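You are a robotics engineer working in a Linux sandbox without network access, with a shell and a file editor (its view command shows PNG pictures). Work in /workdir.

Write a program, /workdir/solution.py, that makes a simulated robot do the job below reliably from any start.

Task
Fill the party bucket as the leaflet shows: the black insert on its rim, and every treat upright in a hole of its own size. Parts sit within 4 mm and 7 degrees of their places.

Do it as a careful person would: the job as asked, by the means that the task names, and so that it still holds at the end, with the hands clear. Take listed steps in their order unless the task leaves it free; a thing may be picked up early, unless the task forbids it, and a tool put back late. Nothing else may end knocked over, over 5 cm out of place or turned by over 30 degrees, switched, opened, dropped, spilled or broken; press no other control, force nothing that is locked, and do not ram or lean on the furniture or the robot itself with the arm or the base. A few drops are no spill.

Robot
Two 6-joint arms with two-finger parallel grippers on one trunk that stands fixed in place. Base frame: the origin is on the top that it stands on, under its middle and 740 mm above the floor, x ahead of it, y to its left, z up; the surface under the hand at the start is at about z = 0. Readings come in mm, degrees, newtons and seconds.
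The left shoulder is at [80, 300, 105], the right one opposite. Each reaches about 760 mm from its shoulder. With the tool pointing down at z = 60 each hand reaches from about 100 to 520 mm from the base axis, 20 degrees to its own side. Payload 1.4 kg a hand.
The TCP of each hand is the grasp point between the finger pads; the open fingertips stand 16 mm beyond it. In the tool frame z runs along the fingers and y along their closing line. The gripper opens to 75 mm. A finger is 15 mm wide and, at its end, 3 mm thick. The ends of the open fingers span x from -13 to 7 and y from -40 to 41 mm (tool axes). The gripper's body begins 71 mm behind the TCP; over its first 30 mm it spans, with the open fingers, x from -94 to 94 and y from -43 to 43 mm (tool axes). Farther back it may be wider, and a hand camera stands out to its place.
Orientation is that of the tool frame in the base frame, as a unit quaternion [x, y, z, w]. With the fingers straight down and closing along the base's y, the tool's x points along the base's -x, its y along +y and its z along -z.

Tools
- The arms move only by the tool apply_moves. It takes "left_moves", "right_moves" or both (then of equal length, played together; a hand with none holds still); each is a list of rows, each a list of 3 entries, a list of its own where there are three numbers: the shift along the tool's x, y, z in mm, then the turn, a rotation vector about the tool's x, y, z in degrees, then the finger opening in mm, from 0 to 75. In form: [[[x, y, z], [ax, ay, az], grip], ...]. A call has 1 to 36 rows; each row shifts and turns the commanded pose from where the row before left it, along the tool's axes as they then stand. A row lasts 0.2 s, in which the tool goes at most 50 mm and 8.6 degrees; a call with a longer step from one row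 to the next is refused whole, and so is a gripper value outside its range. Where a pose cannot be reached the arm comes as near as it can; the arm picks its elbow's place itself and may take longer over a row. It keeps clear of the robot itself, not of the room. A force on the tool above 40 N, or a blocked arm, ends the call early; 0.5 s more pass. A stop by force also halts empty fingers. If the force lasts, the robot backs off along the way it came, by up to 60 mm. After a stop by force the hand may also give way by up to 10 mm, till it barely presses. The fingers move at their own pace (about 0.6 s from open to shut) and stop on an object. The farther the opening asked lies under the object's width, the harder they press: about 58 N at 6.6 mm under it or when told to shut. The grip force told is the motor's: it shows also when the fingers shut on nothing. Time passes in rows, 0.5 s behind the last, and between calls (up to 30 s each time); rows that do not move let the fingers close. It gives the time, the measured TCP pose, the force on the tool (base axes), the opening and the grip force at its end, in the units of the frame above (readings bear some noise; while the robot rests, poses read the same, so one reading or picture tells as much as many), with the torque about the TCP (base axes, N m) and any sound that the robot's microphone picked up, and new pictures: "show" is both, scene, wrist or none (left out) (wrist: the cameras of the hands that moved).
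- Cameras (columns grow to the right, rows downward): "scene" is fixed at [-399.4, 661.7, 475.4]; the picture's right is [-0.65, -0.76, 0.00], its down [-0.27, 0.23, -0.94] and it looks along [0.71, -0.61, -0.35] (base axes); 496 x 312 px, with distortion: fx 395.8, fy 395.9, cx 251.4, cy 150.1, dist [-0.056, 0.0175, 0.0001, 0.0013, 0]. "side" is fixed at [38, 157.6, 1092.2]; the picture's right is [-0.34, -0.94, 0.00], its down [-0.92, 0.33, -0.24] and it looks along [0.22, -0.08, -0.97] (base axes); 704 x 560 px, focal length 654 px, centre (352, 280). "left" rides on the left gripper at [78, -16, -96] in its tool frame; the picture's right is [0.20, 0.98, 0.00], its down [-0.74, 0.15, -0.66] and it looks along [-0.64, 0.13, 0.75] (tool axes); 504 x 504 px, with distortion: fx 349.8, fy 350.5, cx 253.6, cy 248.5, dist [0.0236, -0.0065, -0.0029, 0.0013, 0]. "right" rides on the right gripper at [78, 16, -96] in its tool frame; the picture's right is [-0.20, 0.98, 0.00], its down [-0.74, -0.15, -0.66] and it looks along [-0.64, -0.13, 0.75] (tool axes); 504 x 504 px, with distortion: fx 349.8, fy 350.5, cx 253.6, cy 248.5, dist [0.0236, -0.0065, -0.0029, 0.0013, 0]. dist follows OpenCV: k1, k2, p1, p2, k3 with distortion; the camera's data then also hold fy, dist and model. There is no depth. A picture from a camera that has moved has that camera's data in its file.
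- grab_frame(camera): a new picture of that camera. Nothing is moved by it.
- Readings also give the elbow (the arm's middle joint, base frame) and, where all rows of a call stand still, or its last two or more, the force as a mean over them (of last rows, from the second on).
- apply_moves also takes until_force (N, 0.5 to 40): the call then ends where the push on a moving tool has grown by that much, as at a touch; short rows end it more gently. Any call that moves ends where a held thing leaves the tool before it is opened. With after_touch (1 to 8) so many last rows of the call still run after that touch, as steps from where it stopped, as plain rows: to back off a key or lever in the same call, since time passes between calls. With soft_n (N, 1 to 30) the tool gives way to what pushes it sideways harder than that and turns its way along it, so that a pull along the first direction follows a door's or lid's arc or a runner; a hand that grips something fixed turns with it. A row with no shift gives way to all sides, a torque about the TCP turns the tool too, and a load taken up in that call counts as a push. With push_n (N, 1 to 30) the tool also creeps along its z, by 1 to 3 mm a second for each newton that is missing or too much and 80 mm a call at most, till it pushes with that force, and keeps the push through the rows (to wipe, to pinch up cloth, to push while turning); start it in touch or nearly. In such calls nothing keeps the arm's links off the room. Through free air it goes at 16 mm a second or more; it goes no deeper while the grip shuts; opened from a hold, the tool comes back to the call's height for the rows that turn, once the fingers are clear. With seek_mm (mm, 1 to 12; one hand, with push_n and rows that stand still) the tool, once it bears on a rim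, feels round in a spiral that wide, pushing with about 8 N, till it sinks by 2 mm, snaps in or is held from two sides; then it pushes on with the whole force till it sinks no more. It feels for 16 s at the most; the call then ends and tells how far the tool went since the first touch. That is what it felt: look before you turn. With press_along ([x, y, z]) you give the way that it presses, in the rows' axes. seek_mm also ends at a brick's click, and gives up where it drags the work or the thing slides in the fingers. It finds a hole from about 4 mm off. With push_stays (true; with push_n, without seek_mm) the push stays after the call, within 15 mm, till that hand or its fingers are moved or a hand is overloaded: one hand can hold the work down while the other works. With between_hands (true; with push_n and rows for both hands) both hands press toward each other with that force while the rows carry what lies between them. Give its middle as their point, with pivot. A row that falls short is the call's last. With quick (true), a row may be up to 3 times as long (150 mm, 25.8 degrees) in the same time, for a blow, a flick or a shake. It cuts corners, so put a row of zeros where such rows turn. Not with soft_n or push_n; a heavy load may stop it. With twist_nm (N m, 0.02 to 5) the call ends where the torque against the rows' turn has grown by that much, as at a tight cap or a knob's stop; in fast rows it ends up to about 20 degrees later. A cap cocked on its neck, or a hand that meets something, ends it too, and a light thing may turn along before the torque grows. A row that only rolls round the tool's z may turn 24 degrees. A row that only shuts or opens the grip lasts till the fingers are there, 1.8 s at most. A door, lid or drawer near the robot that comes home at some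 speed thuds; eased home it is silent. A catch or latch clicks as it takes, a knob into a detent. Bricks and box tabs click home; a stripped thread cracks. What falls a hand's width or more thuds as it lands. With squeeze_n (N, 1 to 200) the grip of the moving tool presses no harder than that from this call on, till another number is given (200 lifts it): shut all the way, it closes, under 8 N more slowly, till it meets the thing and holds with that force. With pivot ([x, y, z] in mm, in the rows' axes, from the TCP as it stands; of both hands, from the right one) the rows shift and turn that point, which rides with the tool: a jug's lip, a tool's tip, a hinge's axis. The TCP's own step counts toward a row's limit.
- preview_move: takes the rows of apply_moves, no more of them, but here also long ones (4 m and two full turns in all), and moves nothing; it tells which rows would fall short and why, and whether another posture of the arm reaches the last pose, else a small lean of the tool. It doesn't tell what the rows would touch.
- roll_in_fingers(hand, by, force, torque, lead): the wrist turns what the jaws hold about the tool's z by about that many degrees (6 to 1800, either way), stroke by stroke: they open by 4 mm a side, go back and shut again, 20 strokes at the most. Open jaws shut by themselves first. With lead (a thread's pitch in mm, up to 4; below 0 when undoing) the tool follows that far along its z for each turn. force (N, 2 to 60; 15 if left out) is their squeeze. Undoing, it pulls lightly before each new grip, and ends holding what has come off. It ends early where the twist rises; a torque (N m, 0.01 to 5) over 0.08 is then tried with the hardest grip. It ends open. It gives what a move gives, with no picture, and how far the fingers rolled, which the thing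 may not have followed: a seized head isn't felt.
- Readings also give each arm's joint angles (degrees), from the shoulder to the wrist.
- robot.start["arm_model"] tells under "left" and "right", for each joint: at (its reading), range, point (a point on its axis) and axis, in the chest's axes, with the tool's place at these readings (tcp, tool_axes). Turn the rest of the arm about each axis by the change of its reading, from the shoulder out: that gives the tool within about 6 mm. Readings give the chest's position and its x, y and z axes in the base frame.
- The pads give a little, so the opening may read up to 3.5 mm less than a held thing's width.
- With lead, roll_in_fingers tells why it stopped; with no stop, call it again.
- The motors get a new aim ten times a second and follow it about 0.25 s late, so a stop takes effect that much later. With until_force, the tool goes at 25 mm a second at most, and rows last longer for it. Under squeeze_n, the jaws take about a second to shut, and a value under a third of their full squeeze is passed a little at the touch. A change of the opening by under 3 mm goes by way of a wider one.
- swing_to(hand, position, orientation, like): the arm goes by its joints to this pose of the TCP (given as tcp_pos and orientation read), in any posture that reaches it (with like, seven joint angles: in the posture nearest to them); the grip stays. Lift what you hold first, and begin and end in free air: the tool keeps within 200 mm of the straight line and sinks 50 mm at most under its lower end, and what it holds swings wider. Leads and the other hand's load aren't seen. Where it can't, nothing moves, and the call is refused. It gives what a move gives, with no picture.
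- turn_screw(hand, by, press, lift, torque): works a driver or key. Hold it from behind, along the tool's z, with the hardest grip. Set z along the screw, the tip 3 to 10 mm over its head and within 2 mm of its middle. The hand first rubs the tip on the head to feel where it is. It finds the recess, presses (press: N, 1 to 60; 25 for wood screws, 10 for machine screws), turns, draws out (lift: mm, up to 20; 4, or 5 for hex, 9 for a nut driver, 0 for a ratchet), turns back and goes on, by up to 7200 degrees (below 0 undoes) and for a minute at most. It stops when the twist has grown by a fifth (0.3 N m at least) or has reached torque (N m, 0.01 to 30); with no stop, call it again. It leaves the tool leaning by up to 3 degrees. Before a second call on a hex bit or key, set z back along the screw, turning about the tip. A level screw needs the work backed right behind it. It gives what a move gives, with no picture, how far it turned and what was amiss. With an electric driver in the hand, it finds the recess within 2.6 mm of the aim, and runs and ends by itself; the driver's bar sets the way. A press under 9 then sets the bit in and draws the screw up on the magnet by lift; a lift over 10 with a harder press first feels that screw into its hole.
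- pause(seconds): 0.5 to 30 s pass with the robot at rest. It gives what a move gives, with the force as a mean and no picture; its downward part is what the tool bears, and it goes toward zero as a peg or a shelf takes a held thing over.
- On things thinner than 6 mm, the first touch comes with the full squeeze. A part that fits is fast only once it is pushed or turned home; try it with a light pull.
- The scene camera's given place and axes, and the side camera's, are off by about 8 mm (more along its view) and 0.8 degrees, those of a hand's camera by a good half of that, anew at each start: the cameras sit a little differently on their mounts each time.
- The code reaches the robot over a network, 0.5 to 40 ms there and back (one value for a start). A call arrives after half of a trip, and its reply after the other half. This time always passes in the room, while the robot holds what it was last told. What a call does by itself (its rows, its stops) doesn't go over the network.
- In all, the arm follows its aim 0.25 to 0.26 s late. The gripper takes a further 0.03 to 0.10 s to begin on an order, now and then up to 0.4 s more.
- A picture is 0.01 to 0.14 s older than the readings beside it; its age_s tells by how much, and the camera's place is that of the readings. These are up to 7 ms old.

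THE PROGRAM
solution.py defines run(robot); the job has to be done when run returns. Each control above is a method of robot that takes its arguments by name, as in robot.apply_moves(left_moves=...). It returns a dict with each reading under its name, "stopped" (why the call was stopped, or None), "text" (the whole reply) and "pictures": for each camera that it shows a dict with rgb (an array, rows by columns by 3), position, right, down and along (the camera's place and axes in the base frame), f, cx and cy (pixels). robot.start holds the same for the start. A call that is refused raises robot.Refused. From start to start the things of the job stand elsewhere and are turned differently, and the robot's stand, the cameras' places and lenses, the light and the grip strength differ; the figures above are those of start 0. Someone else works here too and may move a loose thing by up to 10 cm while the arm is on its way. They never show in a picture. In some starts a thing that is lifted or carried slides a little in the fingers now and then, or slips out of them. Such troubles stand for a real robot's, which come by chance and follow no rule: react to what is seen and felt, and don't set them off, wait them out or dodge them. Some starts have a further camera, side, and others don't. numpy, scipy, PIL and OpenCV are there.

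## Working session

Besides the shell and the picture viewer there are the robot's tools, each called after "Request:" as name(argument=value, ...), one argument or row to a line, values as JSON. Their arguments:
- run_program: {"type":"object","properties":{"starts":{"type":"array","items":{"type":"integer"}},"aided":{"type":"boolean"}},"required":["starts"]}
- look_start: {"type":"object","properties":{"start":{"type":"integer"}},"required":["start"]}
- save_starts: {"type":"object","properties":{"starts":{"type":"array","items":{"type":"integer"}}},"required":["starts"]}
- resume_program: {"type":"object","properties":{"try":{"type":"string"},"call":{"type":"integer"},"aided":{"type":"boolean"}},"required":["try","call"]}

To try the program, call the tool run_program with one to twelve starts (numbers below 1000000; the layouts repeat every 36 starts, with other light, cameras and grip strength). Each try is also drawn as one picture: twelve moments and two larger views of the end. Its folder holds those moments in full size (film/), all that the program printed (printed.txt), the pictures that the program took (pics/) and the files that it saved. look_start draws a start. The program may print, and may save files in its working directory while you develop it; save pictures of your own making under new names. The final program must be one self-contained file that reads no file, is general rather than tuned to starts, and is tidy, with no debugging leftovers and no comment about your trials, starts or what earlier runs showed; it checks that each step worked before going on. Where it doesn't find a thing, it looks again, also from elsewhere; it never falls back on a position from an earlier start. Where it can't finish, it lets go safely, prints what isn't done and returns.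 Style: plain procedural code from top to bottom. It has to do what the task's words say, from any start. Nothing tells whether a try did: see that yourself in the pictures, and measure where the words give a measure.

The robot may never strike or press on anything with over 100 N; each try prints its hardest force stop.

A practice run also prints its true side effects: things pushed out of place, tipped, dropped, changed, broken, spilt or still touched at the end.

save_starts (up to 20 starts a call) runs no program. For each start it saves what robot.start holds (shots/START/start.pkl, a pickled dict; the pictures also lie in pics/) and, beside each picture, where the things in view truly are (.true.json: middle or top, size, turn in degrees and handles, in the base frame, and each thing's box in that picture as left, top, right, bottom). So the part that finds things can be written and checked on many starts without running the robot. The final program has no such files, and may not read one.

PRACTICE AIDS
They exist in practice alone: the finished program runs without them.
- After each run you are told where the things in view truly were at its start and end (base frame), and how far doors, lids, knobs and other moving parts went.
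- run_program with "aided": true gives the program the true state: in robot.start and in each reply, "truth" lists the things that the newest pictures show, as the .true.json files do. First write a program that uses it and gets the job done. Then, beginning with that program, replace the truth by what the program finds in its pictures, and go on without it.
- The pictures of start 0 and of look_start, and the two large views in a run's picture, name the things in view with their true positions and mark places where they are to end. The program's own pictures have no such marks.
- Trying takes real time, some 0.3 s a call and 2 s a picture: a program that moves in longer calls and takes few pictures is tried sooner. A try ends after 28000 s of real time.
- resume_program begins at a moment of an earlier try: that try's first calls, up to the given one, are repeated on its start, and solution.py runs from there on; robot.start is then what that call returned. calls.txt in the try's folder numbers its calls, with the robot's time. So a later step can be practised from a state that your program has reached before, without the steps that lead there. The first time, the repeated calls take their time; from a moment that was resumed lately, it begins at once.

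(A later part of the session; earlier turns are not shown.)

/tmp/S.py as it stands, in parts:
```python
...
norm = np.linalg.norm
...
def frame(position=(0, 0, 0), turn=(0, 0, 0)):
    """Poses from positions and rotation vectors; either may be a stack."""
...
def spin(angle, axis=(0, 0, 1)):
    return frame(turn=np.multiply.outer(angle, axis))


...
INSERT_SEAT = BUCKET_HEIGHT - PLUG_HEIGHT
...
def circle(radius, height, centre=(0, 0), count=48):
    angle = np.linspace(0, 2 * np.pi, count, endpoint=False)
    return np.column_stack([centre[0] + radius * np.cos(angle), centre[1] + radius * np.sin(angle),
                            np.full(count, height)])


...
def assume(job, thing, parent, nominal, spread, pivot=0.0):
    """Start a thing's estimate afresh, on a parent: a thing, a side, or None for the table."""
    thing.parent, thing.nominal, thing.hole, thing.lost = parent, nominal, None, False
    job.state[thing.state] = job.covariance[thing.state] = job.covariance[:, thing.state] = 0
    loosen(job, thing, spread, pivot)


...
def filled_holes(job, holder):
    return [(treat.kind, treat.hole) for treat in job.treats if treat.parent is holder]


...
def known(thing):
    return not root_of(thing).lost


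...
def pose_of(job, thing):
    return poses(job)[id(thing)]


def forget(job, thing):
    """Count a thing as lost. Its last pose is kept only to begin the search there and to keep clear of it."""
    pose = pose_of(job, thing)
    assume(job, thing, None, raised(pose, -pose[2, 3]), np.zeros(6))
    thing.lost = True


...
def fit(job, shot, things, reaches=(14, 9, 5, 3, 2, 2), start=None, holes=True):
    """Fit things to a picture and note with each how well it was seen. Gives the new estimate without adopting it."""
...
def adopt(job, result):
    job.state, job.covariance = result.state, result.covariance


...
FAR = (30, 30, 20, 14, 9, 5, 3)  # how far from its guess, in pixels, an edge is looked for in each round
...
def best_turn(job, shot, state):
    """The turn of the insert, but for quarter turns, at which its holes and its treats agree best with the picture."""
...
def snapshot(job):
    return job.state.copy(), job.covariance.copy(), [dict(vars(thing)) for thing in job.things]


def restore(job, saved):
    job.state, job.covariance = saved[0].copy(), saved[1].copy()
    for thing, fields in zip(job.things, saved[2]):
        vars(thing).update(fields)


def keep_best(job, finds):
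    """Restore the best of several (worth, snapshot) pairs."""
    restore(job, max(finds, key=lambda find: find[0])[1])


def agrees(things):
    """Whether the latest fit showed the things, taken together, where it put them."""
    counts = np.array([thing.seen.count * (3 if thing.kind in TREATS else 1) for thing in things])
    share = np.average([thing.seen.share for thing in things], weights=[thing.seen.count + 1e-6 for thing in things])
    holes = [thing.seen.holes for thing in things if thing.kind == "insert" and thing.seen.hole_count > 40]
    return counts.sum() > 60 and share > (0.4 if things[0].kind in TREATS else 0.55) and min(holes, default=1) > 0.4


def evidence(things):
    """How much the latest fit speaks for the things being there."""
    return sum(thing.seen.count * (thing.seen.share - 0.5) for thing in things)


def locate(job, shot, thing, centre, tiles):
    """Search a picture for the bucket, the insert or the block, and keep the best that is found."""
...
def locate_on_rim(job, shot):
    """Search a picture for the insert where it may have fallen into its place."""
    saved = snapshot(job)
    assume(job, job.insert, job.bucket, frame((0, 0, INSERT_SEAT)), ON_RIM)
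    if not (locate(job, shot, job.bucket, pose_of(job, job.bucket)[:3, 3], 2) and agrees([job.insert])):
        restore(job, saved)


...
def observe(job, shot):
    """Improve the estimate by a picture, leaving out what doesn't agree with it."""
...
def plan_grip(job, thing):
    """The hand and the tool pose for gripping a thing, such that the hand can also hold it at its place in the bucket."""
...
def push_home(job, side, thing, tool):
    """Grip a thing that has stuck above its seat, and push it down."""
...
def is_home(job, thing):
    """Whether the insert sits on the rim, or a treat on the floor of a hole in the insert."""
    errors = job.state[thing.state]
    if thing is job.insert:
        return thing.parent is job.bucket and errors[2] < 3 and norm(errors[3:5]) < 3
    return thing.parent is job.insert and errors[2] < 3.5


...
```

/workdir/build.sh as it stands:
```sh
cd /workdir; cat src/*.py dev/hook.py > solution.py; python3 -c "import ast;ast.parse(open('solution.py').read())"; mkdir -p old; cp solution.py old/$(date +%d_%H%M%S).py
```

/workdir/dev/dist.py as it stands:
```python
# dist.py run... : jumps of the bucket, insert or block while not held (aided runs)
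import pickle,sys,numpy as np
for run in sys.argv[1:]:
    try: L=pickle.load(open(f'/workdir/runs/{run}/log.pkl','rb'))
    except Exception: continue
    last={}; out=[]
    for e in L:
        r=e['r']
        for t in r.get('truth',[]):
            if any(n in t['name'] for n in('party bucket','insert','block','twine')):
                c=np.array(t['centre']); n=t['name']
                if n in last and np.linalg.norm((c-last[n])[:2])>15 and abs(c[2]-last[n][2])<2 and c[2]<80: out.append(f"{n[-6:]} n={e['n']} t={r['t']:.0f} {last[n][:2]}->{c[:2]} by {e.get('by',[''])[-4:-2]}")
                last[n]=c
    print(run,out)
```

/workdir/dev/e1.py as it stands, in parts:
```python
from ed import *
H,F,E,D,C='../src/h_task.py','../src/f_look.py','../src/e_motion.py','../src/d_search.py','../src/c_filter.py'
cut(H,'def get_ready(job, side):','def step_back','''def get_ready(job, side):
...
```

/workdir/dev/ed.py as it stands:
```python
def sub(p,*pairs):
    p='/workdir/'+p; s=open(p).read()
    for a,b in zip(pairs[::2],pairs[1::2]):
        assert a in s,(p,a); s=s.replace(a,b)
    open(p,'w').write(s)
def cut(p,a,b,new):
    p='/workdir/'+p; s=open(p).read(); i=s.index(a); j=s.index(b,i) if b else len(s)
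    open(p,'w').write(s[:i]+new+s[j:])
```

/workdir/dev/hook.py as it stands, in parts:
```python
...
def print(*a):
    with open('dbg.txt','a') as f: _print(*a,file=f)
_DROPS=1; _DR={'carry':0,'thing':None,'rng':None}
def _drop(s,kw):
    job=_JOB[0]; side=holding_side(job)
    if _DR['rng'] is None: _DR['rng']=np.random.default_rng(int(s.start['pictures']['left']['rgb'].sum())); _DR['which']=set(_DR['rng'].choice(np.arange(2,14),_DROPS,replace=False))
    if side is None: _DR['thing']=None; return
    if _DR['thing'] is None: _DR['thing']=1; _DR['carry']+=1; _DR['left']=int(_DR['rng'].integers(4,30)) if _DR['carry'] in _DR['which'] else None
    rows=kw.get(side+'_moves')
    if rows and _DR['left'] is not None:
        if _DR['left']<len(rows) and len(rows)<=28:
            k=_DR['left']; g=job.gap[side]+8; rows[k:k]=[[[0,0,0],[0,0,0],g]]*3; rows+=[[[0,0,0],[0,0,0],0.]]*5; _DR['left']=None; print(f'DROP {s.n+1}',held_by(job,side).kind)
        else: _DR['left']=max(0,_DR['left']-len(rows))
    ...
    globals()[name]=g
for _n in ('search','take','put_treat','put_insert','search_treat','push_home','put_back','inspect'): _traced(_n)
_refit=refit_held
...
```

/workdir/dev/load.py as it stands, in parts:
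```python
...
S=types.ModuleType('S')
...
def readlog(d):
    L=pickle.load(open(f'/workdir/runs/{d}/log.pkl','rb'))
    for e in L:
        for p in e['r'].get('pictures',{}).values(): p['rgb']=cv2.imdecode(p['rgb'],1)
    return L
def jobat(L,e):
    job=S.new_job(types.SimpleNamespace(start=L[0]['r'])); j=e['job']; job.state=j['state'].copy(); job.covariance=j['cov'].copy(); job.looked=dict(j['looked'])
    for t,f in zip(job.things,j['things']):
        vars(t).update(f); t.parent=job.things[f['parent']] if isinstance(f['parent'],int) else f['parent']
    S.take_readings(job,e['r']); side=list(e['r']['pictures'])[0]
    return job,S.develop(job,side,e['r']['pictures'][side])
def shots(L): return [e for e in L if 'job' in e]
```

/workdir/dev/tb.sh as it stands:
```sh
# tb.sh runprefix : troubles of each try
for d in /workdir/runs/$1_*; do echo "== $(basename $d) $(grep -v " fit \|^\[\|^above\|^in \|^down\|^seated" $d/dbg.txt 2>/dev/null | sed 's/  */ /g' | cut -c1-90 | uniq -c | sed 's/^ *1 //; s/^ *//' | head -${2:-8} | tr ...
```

```bash
cd /workdir/dev; sed -i "s#'\.\./src/#'src/#g" e1.py; cat >> e1.py <<'E'
cut(D,'def locate_on_rim','def lying_guesses','''def locate_on_rim(job, shot):
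    """Search a picture for the insert where it may have fallen into the bucket's mouth, flat or askew."""
    insert, bucket, seat_pose, finds = job.insert, job.bucket, frame((0, 0, INSERT_SEAT)), []
    without = snapshot(job)
    assume(job, insert, bucket, seat_pose, ASKEW)
    saved = snapshot(job) if locate(job, shot, bucket, pose_of(job, bucket)[:3, 3], 2) else None
    for tilt in np.vstack([np.zeros(3), circle(12, 0, count=6)]) if saved else ():
        restore(job, saved)
        assume(job, insert, bucket, seat_pose, ASKEW)
        start = job.state.copy()
        start[insert.state] = (0, 0, norm(tilt), *tilt)
        start = fit(job, shot, [bucket, insert], FAR[2:], start, holes=False).state
        turn = spin(best_turn(job, shot, start))
        insert.nominal = seat_pose @ turn
        start[insert.state] = (start[insert.state].reshape(2, 3) @ turn[:3, :3]).ravel()
        adopt(job, fit(job, shot, [bucket, insert], start=start))
        if agrees([insert]) and insert.seen.hole_count > 40:
            finds.append((evidence([insert]) + insert.seen.hole_count * insert.seen.holes, snapshot(job)))
    keep_best(job, finds or [(0, without)])


''')
sub(C,'LYING = ','ASKEW = (5, 5, 10, 8, 8, 2)\nLYING = ')
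sub(H,'''    elif not is_home(job, job.insert):
        push_home(job, *plan_grip(job, job.insert))
''','''    elif not is_home(job, job.insert):
        askew = norm(job.state[job.insert.state][3:5]) > 5 and not filled_holes(job, job.insert)
        (take if askew else push_home)(job, *plan_grip(job, job.insert))
''')
E
python3 e1.py; cat > rim.py <<'E'
from load import *
import time
L=readlog(sys.argv[1]); ims=[]; lab=[]
for e in shots(L):
    if not int(sys.argv[2])<=e['n']<=int(sys.argv[3]): continue
    job,sh=jobat(L,e)
    if len(sys.argv)>4 and sh.side[0]!=sys.argv[4]: continue
    for t in job.things: t.doubted=False
    S.forget(job,job.insert); job.bucket.lost=False
    for t in job.treats:
        if t.parent is job.insert or isinstance(t.parent,str): S.forget(job,t)
    S.observe(job,sh); t0=time.time(); S.locate_on_rim(job,sh); i=job.insert
    print(e['n'],sh.side,S.known(i),job.state[i.state],i.seen,S.pose_of(job,job.bucket)[:3,3],round(time.time()-t0,1))
E
export OMP_NUM_THREADS=1; python3 rim.py 025_start157 82 170; python3 rim.py 025_start155 55 110
```

```text
86 left False [0. 0. 0. 0. 0. 0.] namespace(count=156, share=np.float64(0.5897435897435898), hole_count=0, holes=np.float64(0.0)) [299.57 134.36   0.08] 3.5
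88 left False [0. 0. 0. 0. 0. 0.] namespace(count=156, share=np.float64(0.5897435897435898), hole_count=0, holes=np.float64(0.0)) [298.1  132.5    0.08] 3.4
91 right False [0. 0. 0. 0. 0. 0.] namespace(count=156, share=np.float64(0.5897435897435898), hole_count=0, holes=np.float64(0.0)) [298.1  132.5    0.08] 3.1
93 right False [0. 0. 0. 0. 0. 0.] namespace(count=156, share=np.float64(0.5897435897435898), hole_count=0, holes=np.float64(0.0)) [303.09 133.11   0.07] 4.5
96 left False [0. 0. 0. 0. 0. 0.] namespace(count=156, share=np.float64(0.5897435897435898), hole_count=0, holes=np.float64(0.0)) [298.5  132.44   0.08] 4.6
100 left False [0. 0. 0. 0. 0. 0.] namespace(count=65, share=np.float64(0.7941176470588235), hole_count=31, holes=np.float64(0.16129032258064516)) [331.33 106.84  -0.03] 0.0
102 left False [0. 0. 0. 0. 0. 0.] namespace(count=0, share=0.0, hole_count=0, holes=0.0) [330.92 106.77  -0.03] 0.0
117 left False [0. 0. 0. 0. 0. 0.] namespace(count=0, share=0.0, hole_count=0, holes=0.0) [331.06 106.67  -0.03] 0.0
119 left False [0. 0. 0. 0. 0. 0.] namespace(count=0, share=0.0, hole_count=0, holes=0.0) [331.14 106.55  -0.03] 0.0
128 left True [ -0.15   0.09  13.45  10.98 -10.05   0.11] namespace(count=203, share=np.float64(0.9032258064516129), hole_count=110, holes=np.float64(0.9090909090909091)) [338.53 112.06   0.01] 5.3
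130 right False [0. 0. 0. 0. 0. 0.] namespace(count=67, share=np.float64(0.19230769230769232), hole_count=15, holes=np.float64(0.06666666666666667)) [332.02 104.26  -0.02] 3.6
133 right True [  8.26  -7.49  17.27 -10.25 -11.75   1.09] namespace(count=258, share=np.float64(0.9306930693069307), hole_count=157, holes=np.float64(1.0)) [333.85 104.64  -0.02] 5.3
135 right False [0. 0. 0. 0. 0. 0.] namespace(count=255, share=np.float64(0.06504065040650407), hole_count=132, holes=np.float64(0.1590909090909091)) [333.24 104.05  -0.  ] 3.0
137 right False [0. 0. 0. 0. 0. 0.] namespace(count=255, share=np.float64(0.06504065040650407), hole_count=132, holes=np.float64(0.1590909090909091)) [333.24 104.05  -0.  ] 2.9
139 right False [0. 0. 0. 0. 0. 0.] namespace(count=255, share=np.float64(0.06504065040650407), hole_count=132, holes=np.float64(0.1590909090909091)) [333.24 104.05   0.  ] 0.0
141 right False [0. 0. 0. 0. 0. 0.] namespace(count=255, share=np.float64(0.06504065040650407), hole_count=132, holes=np.float64(0.1590909090909091)) [333.24 104.05  -0.  ] 0.0
144 right True [  7.81   7.72  17.33  11.51 -10.44  -1.03] namespace(count=277, share=np.float64(0.912621359223301), hole_count=174, holes=np.float64(1.0)) [333.77 104.49  -0.01] 4.9
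146 right True [  7.75   7.89  17.34  11.39 -10.36  -0.98] namespace(count=269, share=np.float64(0.9215686274509803), hole_count=167, holes=np.float64(0.9940119760479041)) [333.71 104.48  -0.01] 4.7
148 right False [0. 0. 0. 0. 0. 0.] namespace(count=255, share=np.float64(0.06504065040650407), hole_count=132, holes=np.float64(0.1590909090909091)) [333.24 104.05   0.  ] 0.0
150 right False [0. 0. 0. 0. 0. 0.] namespace(count=255, share=np.float64(0.06504065040650407), hole_count=132, holes=np.float64(0.1590909090909091)) [333.24 104.05  -0.  ] 0.0
152 right True [  7.27   7.76  17.15  11.42 -10.41  -0.05] namespace(count=264, share=np.float64(0.9339622641509434), hole_count=158, holes=np.float64(0.9936708860759493)) [333.81 104.48  -0.01] 4.6
154 right False [0. 0. 0. 0. 0. 0.] namespace(count=255, share=np.float64(0.06504065040650407), hole_count=132, holes=np.float64(0.1590909090909091)) [333.24 104.05   0.  ] 2.8
157 right False [0. 0. 0. 0. 0. 0.] namespace(count=255, share=np.float64(0.06504065040650407), hole_count=132, holes=np.float64(0.1590909090909091)) [333.24 104.05  -0.  ] 0.0
159 right False [0. 0. 0. 0. 0. 0.] namespace(count=255, share=np.float64(0.06504065040650407), hole_count=132, holes=np.float64(0.1590909090909091)) [333.24 104.05   0.  ] 0.0
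162 right True [  7.93   8.57  17.01  11.38 -10.33  -0.9 ] namespace(count=296, share=np.float64(0.943089430894309), hole_count=173, holes=np.float64(1.0)) [333.77 104.44  -0.01] 4.8
164 right True [  7.42   7.55  18.42  11.47 -10.25  -0.92] namespace(count=278, share=np.float64(0.9150943396226415), hole_count=172, holes=np.float64(0.9941860465116279)) [333.75 104.52  -0.01] 4.9
166 right False [0. 0. 0. 0. 0. 0.] namespace(count=255, share=np.float64(0.06504065040650407), hole_count=132, holes=np.float64(0.1590909090909091)) [333.24 104.05  -0.  ] 1.6
169 left True [-0.03  0.01 15.81 11.14 -9.94  0.01] namespace(count=234, share=np.float64(0.9528301886792453), hole_count=128, holes=np.float64(1.0)) [339.6  111.57   0.01] 4.0
55 left False [0. 0. 0. 0. 0. 0.] namespace(count=0, share=0.0, hole_count=0, holes=0.0) [301.53 138.58  -0.1 ] 0.8
59 right True [-0.5  -0.15  1.17  0.08  0.15 -1.26] namespace(count=284, share=np.float64(1.0), hole_count=174, holes=np.float64(0.9885057471264368)) [302.32 138.37  -0.01] 4.4
60 left False [0. 0. 0. 0. 0. 0.] namespace(count=275, share=np.float64(1.0), hole_count=168, holes=np.float64(1.0)) [302.17 138.57  -0.12] 0.9
63 right True [-1.06  0.84 -0.49 -0.17  0.15 -1.08] namespace(count=282, share=np.float64(1.0), hole_count=172, holes=np.float64(0.9767441860465116)) [302.68 138.68  -0.01] 5.1
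64 left True [-0.01 -0.02 -0.69  0.18  0.25  2.07] namespace(count=269, share=np.float64(0.8125), hole_count=141, holes=np.float64(0.9787234042553191)) [302.4  139.83  -0.  ] 4.9
66 right True [ 0.79  0.98 -0.45  0.12  0.19  1.08] namespace(count=282, share=np.float64(1.0), hole_count=172, holes=np.float64(0.9709302325581395)) [302.62 138.63  -0.01] 5.2
67 left False [0. 0. 0. 0. 0. 0.] namespace(count=276, share=np.float64(1.0), hole_count=167, holes=np.float64(0.9940119760479041)) [302.19 138.62  -0.13] 1.7
73 right True [ 0.33  1.25 -0.49  0.18  0.21  0.11] namespace(count=274, share=np.float64(1.0), hole_count=174, holes=np.float64(0.9597701149425287)) [302.59 137.97  -0.01] 4.9
74 left True [ 0.01 -0.01 -0.58  0.18  0.41 -0.01] namespace(count=336, share=np.float64(0.8092105263157895), hole_count=184, holes=np.float64(0.9891304347826086)) [301.86 139.21  -0.  ] 5.3
77 right True [ 0.7   1.44 -1.14  0.13  0.35  0.31] namespace(count=284, share=np.float64(0.9363636363636364), hole_count=174, holes=np.float64(0.9770114942528736)) [302.34 136.97  -0.01] 6.1
78 left False [0. 0. 0. 0. 0. 0.] namespace(count=259, share=np.float64(1.0), hole_count=158, holes=np.float64(0.9873417721518988)) [301.96 138.73  -0.13] 1.1
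81 left False [0. 0. 0. 0. 0. 0.] namespace(count=178, share=np.float64(0.8315789473684211), hole_count=83, holes=np.float64(1.0)) [302.08 138.67  -0.13] 0.0
83 left False [0. 0. 0. 0. 0. 0.] namespace(count=0, share=0.0, hole_count=0, holes=0.0) [302.03 138.68  -0.13] 0.0
93 left True [-0.01 -0.02  0.2   0.29 -0.17  1.04] namespace(count=222, share=np.float64(0.7849462365591398), hole_count=129, holes=np.float64(0.875968992248062)) [302.31 139.71   0.  ] 4.9
98 left True [ 0.   -0.   -0.84 -0.02  0.25 -2.02] namespace(count=242, share=np.float64(0.8504672897196262), hole_count=135, holes=np.float64(0.9703703703703703)) [300.83 138.01  -0.  ] 6.2
100 left True [-0.64  1.15 -0.59  0.12  0.   -0.18] namespace(count=290, share=np.float64(0.8898305084745762), hole_count=172, holes=np.float64(0.9651162790697675)) [303.4  139.34  -0.  ] 5.3
102 left False [0. 0. 0. 0. 0. 0.] namespace(count=265, share=np.float64(0.8888888888888888), hole_count=157, holes=np.float64(0.9872611464968153)) [302.74 137.77  -0.13] 0.0
105 left False [0. 0. 0. 0. 0. 0.] namespace(count=0, share=0.0, hole_count=0, holes=0.0) [302.66 137.57  -0.13] 0.1
107 left False [0. 0. 0. 0. 0. 0.] namespace(count=0, share=0.0, hole_count=0, holes=0.0) [302.7  137.65  -0.13] 0.0
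```

```bash
cd /workdir; sed -i "s/_DR\['which'\]=set(_DR\['rng'\].choice(np.arange(2,14),_DROPS,replace=False))/_DR['which']=_WHICH or set(_DR['rng'].choice(np.arange(2,14),_DROPS,replace=False))/; s/^_DROPS=1;/_WHICH={1}; _DROPS=1;/; s/for _n in ('search',/for _n in ('check','search',/" dev/hook.py; sed -i "s/_DR\['left'\]=int(_DR\['rng'\].integers(4,30))/_DR['left']=int(_DR['rng'].integers(8,30))/" dev/hook.py; sh build.sh; cd dev; export OMP_NUM_THREADS=1; cat kin.py | head -40
```

```text
# kinematic dry run of the planning on the true layouts
from load import *
import time, traceback
from scipy.spatial.transform import Rotation as R
lay=pickle.load(open('/workdir/dev/lay.pkl','rb')); L0=readlog('012_start0')[0]['r']
class Fake:
    Refused=KeyboardInterrupt
    def __init__(s):
        s.start=L0; s.rows=0; s.calls=0; s.path=[]
        s.T={k:S.frame(L0[k+'_tcp_pos'],np.degrees(R.from_quat(L0[k+'_orientation']).as_rotvec())) for k in S.BASES}; s.gap={k:75. for k in S.BASES}
    def apply_moves(s,**kw):
        s.calls+=1
        for k in S.BASES:
            for sh,tu,g in kw.get(k+'_moves',[]):
                assert S.norm(sh)<=50 and S.norm(tu)<=8.6,(sh,tu)
                s.T[k]=s.T[k]@S.frame(sh,tu); s.rows+=1
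                if g==0 and s.gap[k]!=0 and not S.held_by(s.job,k): s.gap[k]=s.width-1
                elif g>0: s.gap[k]=g
        r={'stopped':None,'text':''}
        for k in S.BASES: r[k+'_tcp_pos']=s.T[k][:3,3]; r[k+'_orientation']=R.from_matrix(s.T[k][:3,:3]).as_quat(); r[k+'_finger_gap']=s.gap[k]; r[k+'_wrist_force']=[0,0,0]
        return r
out=[]
S.print=lambda *a: out.append(' '.join(map(str,a))) if 'Trouble' in str(a[0]) or 'Not' in str(a[0]) else None
S.is_missing=lambda *a: False; S.glance=lambda *a: []; S.look=lambda *a,**k: []; S.refit_held=lambda *a: None; S.agrees=lambda *a,**k: True
_new=S.new_job; _take=S.take; _put=S.put_treat; _way=S.plan_way
def new_job(robot):
    robot.job=_new(robot); return robot.job
def search(job):
    l=job.robot.lay
    for t,p,y in((job.bucket,l['bucket'],0),(job.insert,l['insert'],l['iyaw']),(job.block,l['block'],l['byaw'])):
        S.assume(job,t,None,S.frame((*p,0),(0,0,y)),S.ON_TABLE)
        ac=S.moved(S.pose_of(job,t),S.SHAPES[t.kind][0].points)[:,1]; job.width={"left": max(job.width["left"], ac.max()), "right": max(job.width["right"], -ac.min())}
def take(job,side,thing,tool,*a):
    job.robot.width=S.GRIP_WIDTH[thing.kind]; out.append(f'{side[0]}{thing.kind[0]}{np.degrees(np.arccos(-tool[2,2])):.0f}'); return _take(job,side,thing,tool,*a)
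def plan_way(job,side,goal):
    t=time.time(); w=_way(job,side,goal); job.robot.path.append((len(w),time.time()-t)); return w
S.new_job,S.search,S.take,S.plan_way=new_job,search,take,plan_way
S.develop=lambda *a: None; S.fit=lambda job,*a,**k: types.SimpleNamespace(state=job.state,covariance=job.covariance,surprise=0)
if __name__=='__main__':
  for n in (map(int,sys.argv[1:]) if sys.argv[1:] else lay):
```

Request:
run_program(
  starts=[157,156,145,146,149,153,154,155],
  aided=true,
)

```text
start 157: the program ran to its end; ended at 1059 s after 598 calls; force stops 0; side effects: none; picture: runs/026_start157/film.png
truly, at the start (base frame, mm): party bucket middle [310.0, 120.0, 72.0], turned -180.0 degrees; treat insert middle [247.0, 345.0, 25.0], turned -104.0 degrees; sweet tube middle [394.0, -35.0, 45.0], turned 45.0 degrees; sweet tube middle [381.0, -91.0, 45.0], turned 82.0 degrees; sweet tube middle [368.0, -148.0, 45.0], turned 119.0 degrees; sweet tube middle [355.0, -204.0, 45.0], turned 156.0 degrees; bubble tube middle [332.0, -20.0, 43.0], turned -103.0 degrees; bubble tube middle [319.0, -77.0, 43.0], turned -66.0 degrees; bubble tube middle [305.0, -133.0, 43.0], turned -29.0 degrees; bubble tube middle [292.0, -190.0, 43.0], turned 8.0 degrees; pumpkin lollipop middle [456.0, -51.0, 54.0], turned -167.0 degrees; pumpkin lollipop middle [444.0, -107.0, 54.0], turned -130.0 degrees; pumpkin lollipop middle [432.0, -163.0, 54.0], turned -93.0 degrees; pumpkin lollipop middle [419.0, -219.0, 54.0], turned -56.0 degrees; ball of twine middle [328.0, -353.0, 36.0], turned -108.0 degrees; leaflet middle [554.0, 329.0, 133.0], turned -100.0 degrees
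truly, at the end (base frame, mm): party bucket middle [301.0, 29.0, 72.0], turned 176.0 degrees; treat insert middle [301.0, 28.0, 144.0], turned -168.0 degrees; sweet tube middle [360.0, 40.0, 163.0], turned 78.0 degrees; sweet tube middle [289.0, 86.0, 163.0], turned 47.0 degrees; sweet tube middle [313.0, -31.0, 163.0], turned 151.0 degrees; sweet tube middle [243.0, 15.0, 163.0], turned -143.0 degrees; bubble tube middle [335.0, 79.0, 161.0], turned -134.0 degrees; bubble tube middle [353.0, -6.0, 161.0], turned -49.0 degrees; bubble tube middle [250.0, 62.0, 161.0], turned 19.0 degrees; bubble tube middle [267.0, -24.0, 161.0], turned 55.0 degrees; pumpkin lollipop middle [318.0, 54.0, 173.0], turned -133.0 degrees; pumpkin lollipop middle [276.0, 45.0, 173.0], turned -67.0 degrees; pumpkin lollipop middle [328.0, 11.0, 173.0], turned -69.0 degrees; pumpkin lollipop middle [287.0, 3.0, 173.0], turned 5.0 degrees; ball of twine middle [328.0, -353.0, 36.0], turned -108.0 degrees; leaflet middle [554.0, 329.0, 133.0], turned -100.0 degrees

start 156: the program ran to its end; ended at 890 s after 514 calls; force stops 0; side effects: none; picture: runs/026_start156/film.png
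truly, at the start (base frame, mm): party bucket middle [288.0, -74.0, 72.0], turned 176.0 degrees; treat insert middle [198.0, 139.0, 25.0], turned -86.0 degrees; sweet tube middle [298.0, -221.0, 45.0], turned 56.0 degrees; sweet tube middle [296.0, -279.0, 45.0], turned 93.0 degrees; sweet tube middle [295.0, -337.0, 45.0], turned 130.0 degrees; sweet tube middle [293.0, -395.0, 45.0], turned 167.0 degrees; bubble tube middle [234.0, -219.0, 43.0], turned -92.0 degrees; bubble tube middle [232.0, -277.0, 43.0], turned -55.0 degrees; bubble tube middle [231.0, -335.0, 43.0], turned -18.0 degrees; bubble tube middle [229.0, -393.0, 43.0], turned 19.0 degrees; pumpkin lollipop middle [362.0, -224.0, 54.0], turned -156.0 degrees; pumpkin lollipop middle [361.0, -282.0, 54.0], turned -119.0 degrees; pumpkin lollipop middle [360.0, -339.0, 54.0], turned -82.0 degrees; pumpkin lollipop middle [359.0, -396.0, 54.0], turned -45.0 degrees; long leg middle [369.0, 406.0, 37.0], turned -90.0 degrees; treat block middle [296.0, -308.0, 13.0], turned -92.0 degrees
truly, at the end (base frame, mm): party bucket middle [286.0, -74.0, 72.0], turned 176.0 degrees; treat insert middle [286.0, -74.0, 144.0], turned -15.0 degrees; sweet tube middle [228.0, -59.0, 163.0], turned 82.0 degrees; sweet tube middle [343.0, -90.0, 163.0], turned 132.0 degrees; sweet tube middle [301.0, -16.0, 163.0], turned 162.0 degrees; sweet tube middle [270.0, -133.0, 163.0], turned -32.0 degrees; bubble tube middle [255.0, -21.0, 161.0], turned -99.0 degrees; bubble tube middle [339.0, -44.0, 161.0], turned 13.0 degrees; bubble tube middle [233.0, -105.0, 161.0], turned 73.0 degrees; bubble tube middle [317.0, -128.0, 161.0], turned -166.0 degrees; pumpkin lollipop middle [303.0, -99.0, 173.0], turned -146.0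 degrees; pumpkin lollipop middle [311.0, -60.0, 173.0], turned -80.0 degrees; pumpkin lollipop middle [260.0, -88.0, 173.0], turned -35.0 degrees; pumpkin lollipop middle [272.0, -48.0, 173.0], turned 114.0 degrees; long leg middle [323.0, 406.0, 37.0], turned -90.0 degrees; short leg middle [277.0, 414.0, 35.0], turned -90.0 degrees

start 145: the program ran to its end; ended at 341 s after 191 calls; force stops 0; side effects: none; picture: runs/026_start145/film.png
truly, at the start (base frame, mm): party bucket middle [335.0, 130.0, 72.0], turned -167.0 degrees; treat insert middle [272.0, 408.0, 25.0], turned -67.0 degrees; sweet tube middle [281.0, -39.0, 45.0], turned 76.0 degrees; sweet tube middle [299.0, -94.0, 45.0], turned 113.0 degrees; sweet tube middle [316.0, -149.0, 45.0], turned 150.0 degrees; sweet tube middle [334.0, -204.0, 45.0], turned -173.0 degrees; bubble tube middle [220.0, -58.0, 43.0], turned -72.0 degrees; bubble tube middle [238.0, -113.0, 43.0], turned -35.0 degrees; bubble tube middle [255.0, -169.0, 43.0], turned 2.0 degrees; bubble tube middle [273.0, -224.0, 43.0], turned 39.0 degrees; pumpkin lollipop middle [342.0, -21.0, 54.0], turned -136.0 degrees; pumpkin lollipop middle [361.0, -76.0, 54.0], turned -99.0 degrees; pumpkin lollipop middle [379.0, -130.0, 54.0], turned -62.0 degrees; pumpkin lollipop middle [397.0, -184.0, 54.0], turned -25.0 degrees; ball of twine middle [246.0, -352.0, 36.0], turned -73.0 degrees; treat block middle [308.0, -121.0, 13.0], turned -72.0 degrees
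truly, at the end (base frame, mm): party bucket middle [338.0, 138.0, 72.0], turned -172.0 degrees; treat insert middle [362.0, 193.0, 168.0], turned -114.0 degrees; sweet tube middle [281.0, -39.0, 45.0], turned 76.0 degrees; sweet tube middle [299.0, -94.0, 45.0], turned 113.0 degrees; sweet tube middle [316.0, -149.0, 45.0], turned 150.0 degrees; sweet tube middle [334.0, -204.0, 45.0], turned -173.0 degrees; bubble tube middle [220.0, -58.0, 43.0], turned -72.0 degrees; bubble tube middle [238.0, -113.0, 43.0], turned -35.0 degrees; bubble tube middle [255.0, -169.0, 43.0], turned 2.0 degrees; bubble tube middle [273.0, -224.0, 43.0], turned 39.0 degrees; pumpkin lollipop middle [342.0, -21.0, 54.0], turned -136.0 degrees; pumpkin lollipop middle [361.0, -76.0, 54.0], turned -99.0 degrees; pumpkin lollipop middle [379.0, -130.0, 54.0], turned -62.0 degrees; pumpkin lollipop middle [397.0, -184.0, 54.0], turned -25.0 degrees; ball of twine middle [246.0, -352.0, 36.0], turned -73.0 degrees; treat block middle [308.0, -121.0, 13.0], turned -72.0 degrees

start 146: the program ran to its end; ended at 871 s after 509 calls; force stops 0; side effects: none; picture: runs/026_start146/film.png
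truly, at the start (base frame, mm): party bucket middle [318.0, 125.0, 72.0], turned -180.0 degrees; treat insert middle [336.0, 354.0, 25.0], turned -72.0 degrees; sweet tube middle [355.0, -19.0, 45.0], turned 53.0 degrees; sweet tube middle [350.0, -77.0, 45.0], turned 90.0 degrees; sweet tube middle [345.0, -135.0, 45.0], turned 127.0 degrees; sweet tube middle [340.0, -192.0, 45.0], turned 164.0 degrees; bubble tube middle [291.0, -14.0, 43.0], turned -95.0 degrees; bubble tube middle [286.0, -71.0, 43.0], turned -58.0 degrees; bubble tube middle [281.0, -129.0, 43.0], turned -21.0 degrees; bubble tube middle [276.0, -187.0, 43.0], turned 16.0 degrees; pumpkin lollipop middle [418.0, -26.0, 54.0], turned -159.0 degrees; pumpkin lollipop middle [414.0, -84.0, 54.0], turned -122.0 degrees; pumpkin lollipop middle [410.0, -141.0, 54.0], turned -85.0 degrees; pumpkin lollipop middle [405.0, -198.0, 54.0], turned -48.0 degrees; ball of twine middle [255.0, -286.0, 36.0], turned -85.0 degrees; leaflet middle [593.0, 396.0, 133.0], turned -98.0 degrees
truly, at the end (base frame, mm): party bucket middle [314.0, 125.0, 72.0], turned -177.0 degrees; treat insert middle [313.0, 125.0, 144.0], turned -114.0 degrees; sweet tube middle [368.0, 100.0, 163.0], turned 42.0 degrees; sweet tube middle [337.0, 179.0, 163.0], turned 86.0 degrees; sweet tube middle [258.0, 149.0, 163.0], turned 160.0 degrees; sweet tube middle [289.0, 70.0, 163.0], turned -154.0 degrees; bubble tube middle [336.0, 67.0, 161.0], turned -60.0 degrees; bubble tube middle [255.0, 102.0, 161.0], turned -100.0 degrees; bubble tube middle [371.0, 147.0, 161.0], turned 66.0 degrees; bubble tube middle [291.0, 182.0, 161.0], turned 12.0 degrees; pumpkin lollipop middle [302.0, 153.0, 173.0], turned -162.0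 degrees; pumpkin lollipop middle [340.0, 133.0, 173.0], turned -134.0 degrees; pumpkin lollipop middle [288.0, 113.0, 173.0], turned -74.0 degrees; pumpkin lollipop middle [325.0, 96.0, 173.0], turned -7.0 degrees; ball of twine middle [255.0, -286.0, 36.0], turned -85.0 degrees; treat block middle [347.0, -106.0, 13.0], turned -95.0 degrees

start 149: the program ran to its end; ended at 827 s after 465 calls; force stops 0; side effects: party bubbles is still touched; picture: runs/026_start149/film.png
truly, at the start (base frame, mm): party bucket middle [271.0, 119.0, 72.0], turned -163.0 degrees; treat insert middle [334.0, 400.0, 25.0], turned -90.0 degrees; sweet tube middle [191.0, -39.0, 45.0], turned 51.0 degrees; sweet tube middle [184.0, -96.0, 45.0], turned 88.0 degrees; sweet tube middle [177.0, -154.0, 45.0], turned 125.0 degrees; sweet tube middle [170.0, -211.0, 45.0], turned 162.0 degrees; bubble tube middle [128.0, -31.0, 43.0], turned -97.0 degrees; bubble tube middle [121.0, -88.0, 43.0], turned -60.0 degrees; bubble tube middle [113.0, -146.0, 43.0], turned -23.0 degrees; bubble tube middle [106.0, -203.0, 43.0], turned 14.0 degrees; pumpkin lollipop middle [254.0, -48.0, 54.0], turned -161.0 degrees; pumpkin lollipop middle [248.0, -106.0, 54.0], turned -124.0 degrees; pumpkin lollipop middle [242.0, -163.0, 54.0], turned -87.0 degrees; pumpkin lollipop middle [235.0, -219.0, 54.0], turned -50.0 degrees; ball of twine middle [285.0, -359.0, 36.0], turned -106.0 degrees; leaflet middle [612.0, 366.0, 133.0], turned -87.0 degrees
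truly, at the end (base frame, mm): party bucket middle [234.0, 72.0, 72.0], turned -154.0 degrees; treat insert middle [235.0, 73.0, 144.0], turned -149.0 degrees; sweet tube middle [265.0, 22.0, 163.0], turned 64.0 degrees; sweet tube middle [183.0, 43.0, 163.0], turned 132.0 degrees; sweet tube middle [204.0, 125.0, 163.0], turned 148.0 degrees; sweet tube middle [286.0, 104.0, 163.0], turned 163.0 degrees; bubble tube middle [110.0, -81.0, 43.0], turned -92.0 degrees; bubble tube middle [108.0, -139.0, 43.0], turned -55.0 degrees; bubble tube middle [106.0, -198.0, 43.0], turned -18.0 degrees; bubble tube middle [105.0, -257.0, 43.0], turned 10.0 degrees; pumpkin lollipop middle [228.0, 47.0, 173.0], turned -155.0 degrees; pumpkin lollipop middle [208.0, 82.0, 173.0], turned -110.0 degrees; pumpkin lollipop middle [241.0, 103.0, 173.0], turned -79.0 degrees; pumpkin lollipop middle [262.0, 67.0, 173.0], turned -30.0 degrees; ball of twine middle [285.0, -359.0, 36.0], turned -106.0 degrees; treat block middle [172.0, -171.0, 13.0], turned -92.0 degrees

start 153: the program ran to its end; ended at 837 s after 499 calls; force stops 0; side effects: none; picture: runs/026_start153/film.png
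truly, at the start (base frame, mm): party bucket middle [330.0, 144.0, 72.0], turned -175.0 degrees; treat insert middle [320.0, 381.0, 25.0], turned -61.0 degrees; sweet tube middle [253.0, -24.0, 45.0], turned 41.0 degrees; sweet tube middle [236.0, -80.0, 45.0], turned 78.0 degrees; sweet tube middle [219.0, -135.0, 45.0], turned 115.0 degrees; sweet tube middle [202.0, -191.0, 45.0], turned 152.0 degrees; bubble tube middle [191.0, -6.0, 43.0], turned -107.0 degrees; bubble tube middle [175.0, -61.0, 43.0], turned -70.0 degrees; bubble tube middle [158.0, -117.0, 43.0], turned -33.0 degrees; bubble tube middle [141.0, -172.0, 43.0], turned 4.0 degrees; pumpkin lollipop middle [313.0, -44.0, 54.0], turned -171.0 degrees; pumpkin lollipop middle [298.0, -100.0, 54.0], turned -134.0 degrees; pumpkin lollipop middle [282.0, -155.0, 54.0], turned -97.0 degrees; pumpkin lollipop middle [266.0, -209.0, 54.0], turned -60.0 degrees; ball of twine middle [273.0, -299.0, 36.0], turned -87.0 degrees; leaflet middle [575.0, 335.0, 133.0], turned -85.0 degrees
truly, at the end (base frame, mm): party bucket middle [330.0, 143.0, 72.0], turned -174.0 degrees; treat insert middle [330.0, 142.0, 144.0], turned -93.0 degrees; sweet tube middle [270.0, 146.0, 163.0], turned 69.0 degrees; sweet tube middle [389.0, 139.0, 163.0], turned 84.0 degrees; sweet tube middle [334.0, 202.0, 163.0], turned 151.0 degrees; sweet tube middle [326.0, 82.0, 163.0], turned -172.0 degrees; bubble tube middle [284.0, 101.0, 161.0], turned -108.0 degrees; bubble tube middle [376.0, 183.0, 161.0], turned -64.0 degrees; bubble tube middle [289.0, 188.0, 161.0], turned 2.0 degrees; bubble tube middle [371.0, 95.0, 161.0], turned 40.0 degrees; pumpkin lollipop middle [350.0, 161.0, 173.0], turned -141.0 degrees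; pumpkin lollipop middle [347.0, 120.0, 173.0], turned -91.0 degrees; pumpkin lollipop middle [308.0, 123.0, 173.0], turned -53.0 degrees; pumpkin lollipop middle [312.0, 163.0, 173.0], turned -54.0 degrees; ball of twine middle [273.0, -299.0, 36.0], turned -87.0 degrees; treat block middle [227.0, -107.0, 13.0], turned -107.0 degrees

start 154: the program ran to its end; ended at 156 s after 88 calls; force stops 0; side effects: party bucket is still touched; picture: runs/026_start154/film.png
truly, at the start (base frame, mm): party bucket middle [241.0, 76.0, 72.0], turned 149.0 degrees; treat insert middle [258.0, 378.0, 25.0], turned -78.0 degrees; sweet tube middle [263.0, -43.0, 45.0], turned 64.0 degrees; sweet tube middle [269.0, -101.0, 45.0], turned 101.0 degrees; sweet tube middle [274.0, -159.0, 45.0], turned 138.0 degrees; sweet tube middle [280.0, -217.0, 45.0], turned 175.0 degrees; bubble tube middle [199.0, -50.0, 43.0], turned -84.0 degrees; bubble tube middle [205.0, -107.0, 43.0], turned -47.0 degrees; bubble tube middle [210.0, -165.0, 43.0], turned -10.0 degrees; bubble tube middle [216.0, -223.0, 43.0], turned 27.0 degrees; pumpkin lollipop middle [327.0, -39.0, 54.0], turned -148.0 degrees; pumpkin lollipop middle [333.0, -97.0, 54.0], turned -111.0 degrees; pumpkin lollipop middle [340.0, -153.0, 54.0], turned -75.0 degrees; pumpkin lollipop middle [345.0, -210.0, 54.0], turned -38.0 degrees; leaflet middle [547.0, 233.0, 133.0], turned -98.0 degrees; ball of twine middle [232.0, -313.0, 36.0], turned -87.0 degrees
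truly, at the end (base frame, mm): party bucket middle [111.0, -44.0, 78.0], turned 159.0 degrees; treat insert middle [286.0, 220.0, 25.0], turned -134.0 degrees; sweet tube middle [261.0, -49.0, 45.0], turned 65.0 degrees; sweet tube middle [268.0, -106.0, 45.0], turned 102.0 degrees; sweet tube middle [275.0, -164.0, 45.0], turned 139.0 degrees; sweet tube middle [282.0, -221.0, 45.0], turned 176.0 degrees; bubble tube middle [198.0, -56.0, 43.0], turned -83.0 degrees; bubble tube middle [205.0, -114.0, 43.0], turned -46.0 degrees; bubble tube middle [212.0, -172.0, 43.0], turned -9.0 degrees; bubble tube middle [219.0, -229.0, 43.0], turned 28.0 degrees; pumpkin lollipop middle [326.0, -43.0, 54.0], turned -147.0 degrees; pumpkin lollipop middle [333.0, -101.0, 54.0], turned -110.0 degrees; pumpkin lollipop middle [341.0, -157.0, 54.0], turned -73.0 degrees; pumpkin lollipop middle [348.0, -213.0, 54.0], turned -36.0 degrees; ball of twine middle [232.0, -313.0, 36.0], turned -87.0 degrees; leaflet middle [547.0, 233.0, 133.0], turned -98.0 degrees

start 155: the program ran to its end; ended at 996 s after 549 calls; force stops 0; side effects: none; picture: runs/026_start155/film.png
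truly, at the start (base frame, mm): party bucket middle [305.0, 136.0, 72.0], turned -157.0 degrees; treat insert middle [304.0, 385.0, 25.0], turned -77.0 degrees; sweet tube middle [353.0, -27.0, 45.0], turned 52.0 degrees; sweet tube middle [348.0, -84.0, 45.0], turned 89.0 degrees; sweet tube middle [342.0, -142.0, 45.0], turned 126.0 degrees; sweet tube middle [336.0, -200.0, 45.0], turned 163.0 degrees; bubble tube middle [289.0, -20.0, 43.0], turned -96.0 degrees; bubble tube middle [284.0, -78.0, 43.0], turned -59.0 degrees; bubble tube middle [278.0, -136.0, 43.0], turned -22.0 degrees; bubble tube middle [273.0, -194.0, 43.0], turned 15.0 degrees; pumpkin lollipop middle [416.0, -34.0, 54.0], turned -160.0 degrees; pumpkin lollipop middle [412.0, -92.0, 54.0], turned -123.0 degrees; pumpkin lollipop middle [407.0, -149.0, 54.0], turned -86.0 degrees; pumpkin lollipop middle [402.0, -206.0, 54.0], turned -49.0 degrees; ball of twine middle [335.0, -286.0, 36.0], turned -93.0 degrees; leaflet middle [594.0, 329.0, 133.0], turned -99.0 degrees
truly, at the end (base frame, mm): party bucket middle [308.0, 130.0, 72.0], turned -153.0 degrees; treat insert middle [308.0, 130.0, 144.0], turned -117.0 degrees; sweet tube middle [362.0, 103.0, 163.0], turned 54.0 degrees; sweet tube middle [335.0, 183.0, 163.0], turned 151.0 degrees; sweet tube middle [255.0, 157.0, 163.0], turned 150.0 degrees; sweet tube middle [281.0, 76.0, 163.0], turned -158.0 degrees; bubble tube middle [249.0, 110.0, 161.0], turned -109.0 degrees; bubble tube middle [328.0, 71.0, 161.0], turned -64.0 degrees; bubble tube middle [367.0, 149.0, 161.0], turned 62.0 degrees; bubble tube middle [289.0, 188.0, 161.0], turned 18.0 degrees; pumpkin lollipop middle [315.0, 102.0, 173.0], turned -136.0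 degrees; pumpkin lollipop middle [301.0, 159.0, 173.0], turned -100.0 degrees; pumpkin lollipop middle [337.0, 138.0, 173.0], turned -70.0 degrees; pumpkin lollipop middle [281.0, 123.0, 173.0], turned 4.0 degrees; ball of twine middle [335.0, -286.0, 36.0], turned -93.0 degrees; treat block middle [345.0, -113.0, 13.0], turned -96.0 degrees
```

```bash
cd /workdir/dev; sh tb.sh 026 16; grep -h "fit fin" ../runs/026*/dbg.txt | tr '\n' ' '; python3 dist.py 026_start157 026_start149 026_start154 026_start145 026_start155
```

```text
== 026_start145 DROP 28 insert|Trouble: the insert has left the fingers.|Trouble: the bucket isn't where it was.|Trouble: the bucket has been moved.|Trouble: the bucket isn't where it was.|5 Trouble: the insert still stands too high.|2 Trouble: the bucket has been moved.|Trouble: the bucket isn't where it was.|Trouble: the bucket has been moved.|Not in place: 1 x insert, 4 x lollipop, 4 x sweet tube, 4 x bubble tube.|calls 191 t 341.2 real 341 cpu 74|
== 026_start146 DROP 35 insert|Trouble: the insert has left the fingers.|Trouble: the lollipop didn't enter its hole.|The insert is on the rim and every treat stands in its hole.|calls 509 t 871.0 real 973 cpu 213|
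== 026_start149 DROP 31 insert|Trouble: the insert has left the fingers.|Trouble: the bucket isn't where it was.|Trouble: the bucket can't be found.|Trouble: the bucket isn't where it was.|Trouble: the block isn't where it was.|Trouble: a lollipop isn't where it was.|Trouble: no free way for the right hand.|13 Trouble: no way to bring each bubble tube into the insert.|Not in place: 4 x bubble tube.|calls 465 t 827.1 real 1106 cpu 245|
== 026_start153 DROP 27 insert|Trouble: the insert has left the fingers.|The insert is on the rim and every treat stands in its hole.|calls 499 t 836.9 real 897 cpu 193|
== 026_start154 DROP 28 insert|Trouble: the insert has left the fingers.|Trouble: the bucket isn't where it was.|7 Trouble: the hand doesn't reach the bucket.|[77] STOP None ['joint 4 at its end (1 is at the shoulder); short by 4.0 mm and 0.0 degre|3 Trouble: the hand doesn't reach the bucket.|[80] STOP None ['joint 4 at its end (1 is at the shoulder); short by 4.0 mm and 0.0 degre|2 Trouble: the hand doesn't reach the bucket.|Not in place: 1 x insert, 4 x lollipop, 4 x sweet tube, 4 x bubble tube.|calls 88 t 156.4 real 205 cpu 33|
== 026_start155 DROP 27 insert|Trouble: the insert has left the fingers.|Trouble: the lollipop didn't enter its hole.|REFIT 414 bubble tube [-3.35 1.43 0.27] [ 2.17 1.72 -0.44] 38 0.76|The insert is on the rim and every treat stands in its hole.|calls 549 t 995.9 real 1105 cpu 273|
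== 026_start156 DROP 29 insert|Trouble: the insert has left the fingers.|Trouble: the bucket has been moved.|REFIT 201 lollipop [-2.36 4.63 -0.05] [3.53 2.13 0.07] 0 0.0|REFIT 340 sweet tube [15.74 -1.29 6.55] [ -1.38 -16.54 -0.03] 110 0.74|REFIT 344 sweet tube [-13.27 2.65 -0.85] [ 2.63 10.75 0.29] 120 0.84|The insert is on the rim and every treat stands in its hole.|calls 514 t 890.3 real 918 cpu 202|
== 026_start157 DROP 29 insert|Trouble: the insert has left the fingers.|Trouble: the bucket isn't where it was.|Trouble: the block has been moved.|Trouble: the lollipop didn't enter its hole.|The insert is on the rim and every treat stands in its hole.|calls 598 t 1058.7 real 1167 cpu 273|
  [3] l fit fin141:0.98 s=1.8   [6] r fit fin139:0.99 s=1.7   [3] l fit fin140:0.96 s=1.9   [6] r fit fin139:0.99 s=1.4   [3] l fit fin140:0.99 s=1.5   [6] r fit fin139:0.99 s=1.6   [3] l fit fin140:0.98 s=1.3   [6] r fit fin140:0.97 s=2.1   [3] l fit fin140:0.96 s=2.6   [6] r fit fin139:0.99 s=1.6   [3] l fit fin140:0.99 s=2.6   [6] r fit fin139:0.99 s=1.4   [3] l fit fin140:0.98 s=2.1   [6] r fit fin140:0.99 s=1.3   [3] l fit fin140:0.94 s=2.7   [6] r fit fin140:0.96 s=1.8 026_start157 ["bucket n=29 t=66 [310. 120.]->[316.  99.] by ['travel', 'go']", " block n=63 t=166 [ 374. -119.]->[ 392. -188.] by ['travel', 'go']"]
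026_start149 ["bucket n=31 t=62 [271. 119.]->[264.  98.] by ['travel', 'go']", " block n=58 t=108 [ 180. -125.]->[ 169. -176.] by ['travel', 'go']"]
026_start154 []
026_start145 []
026_start155 []
```

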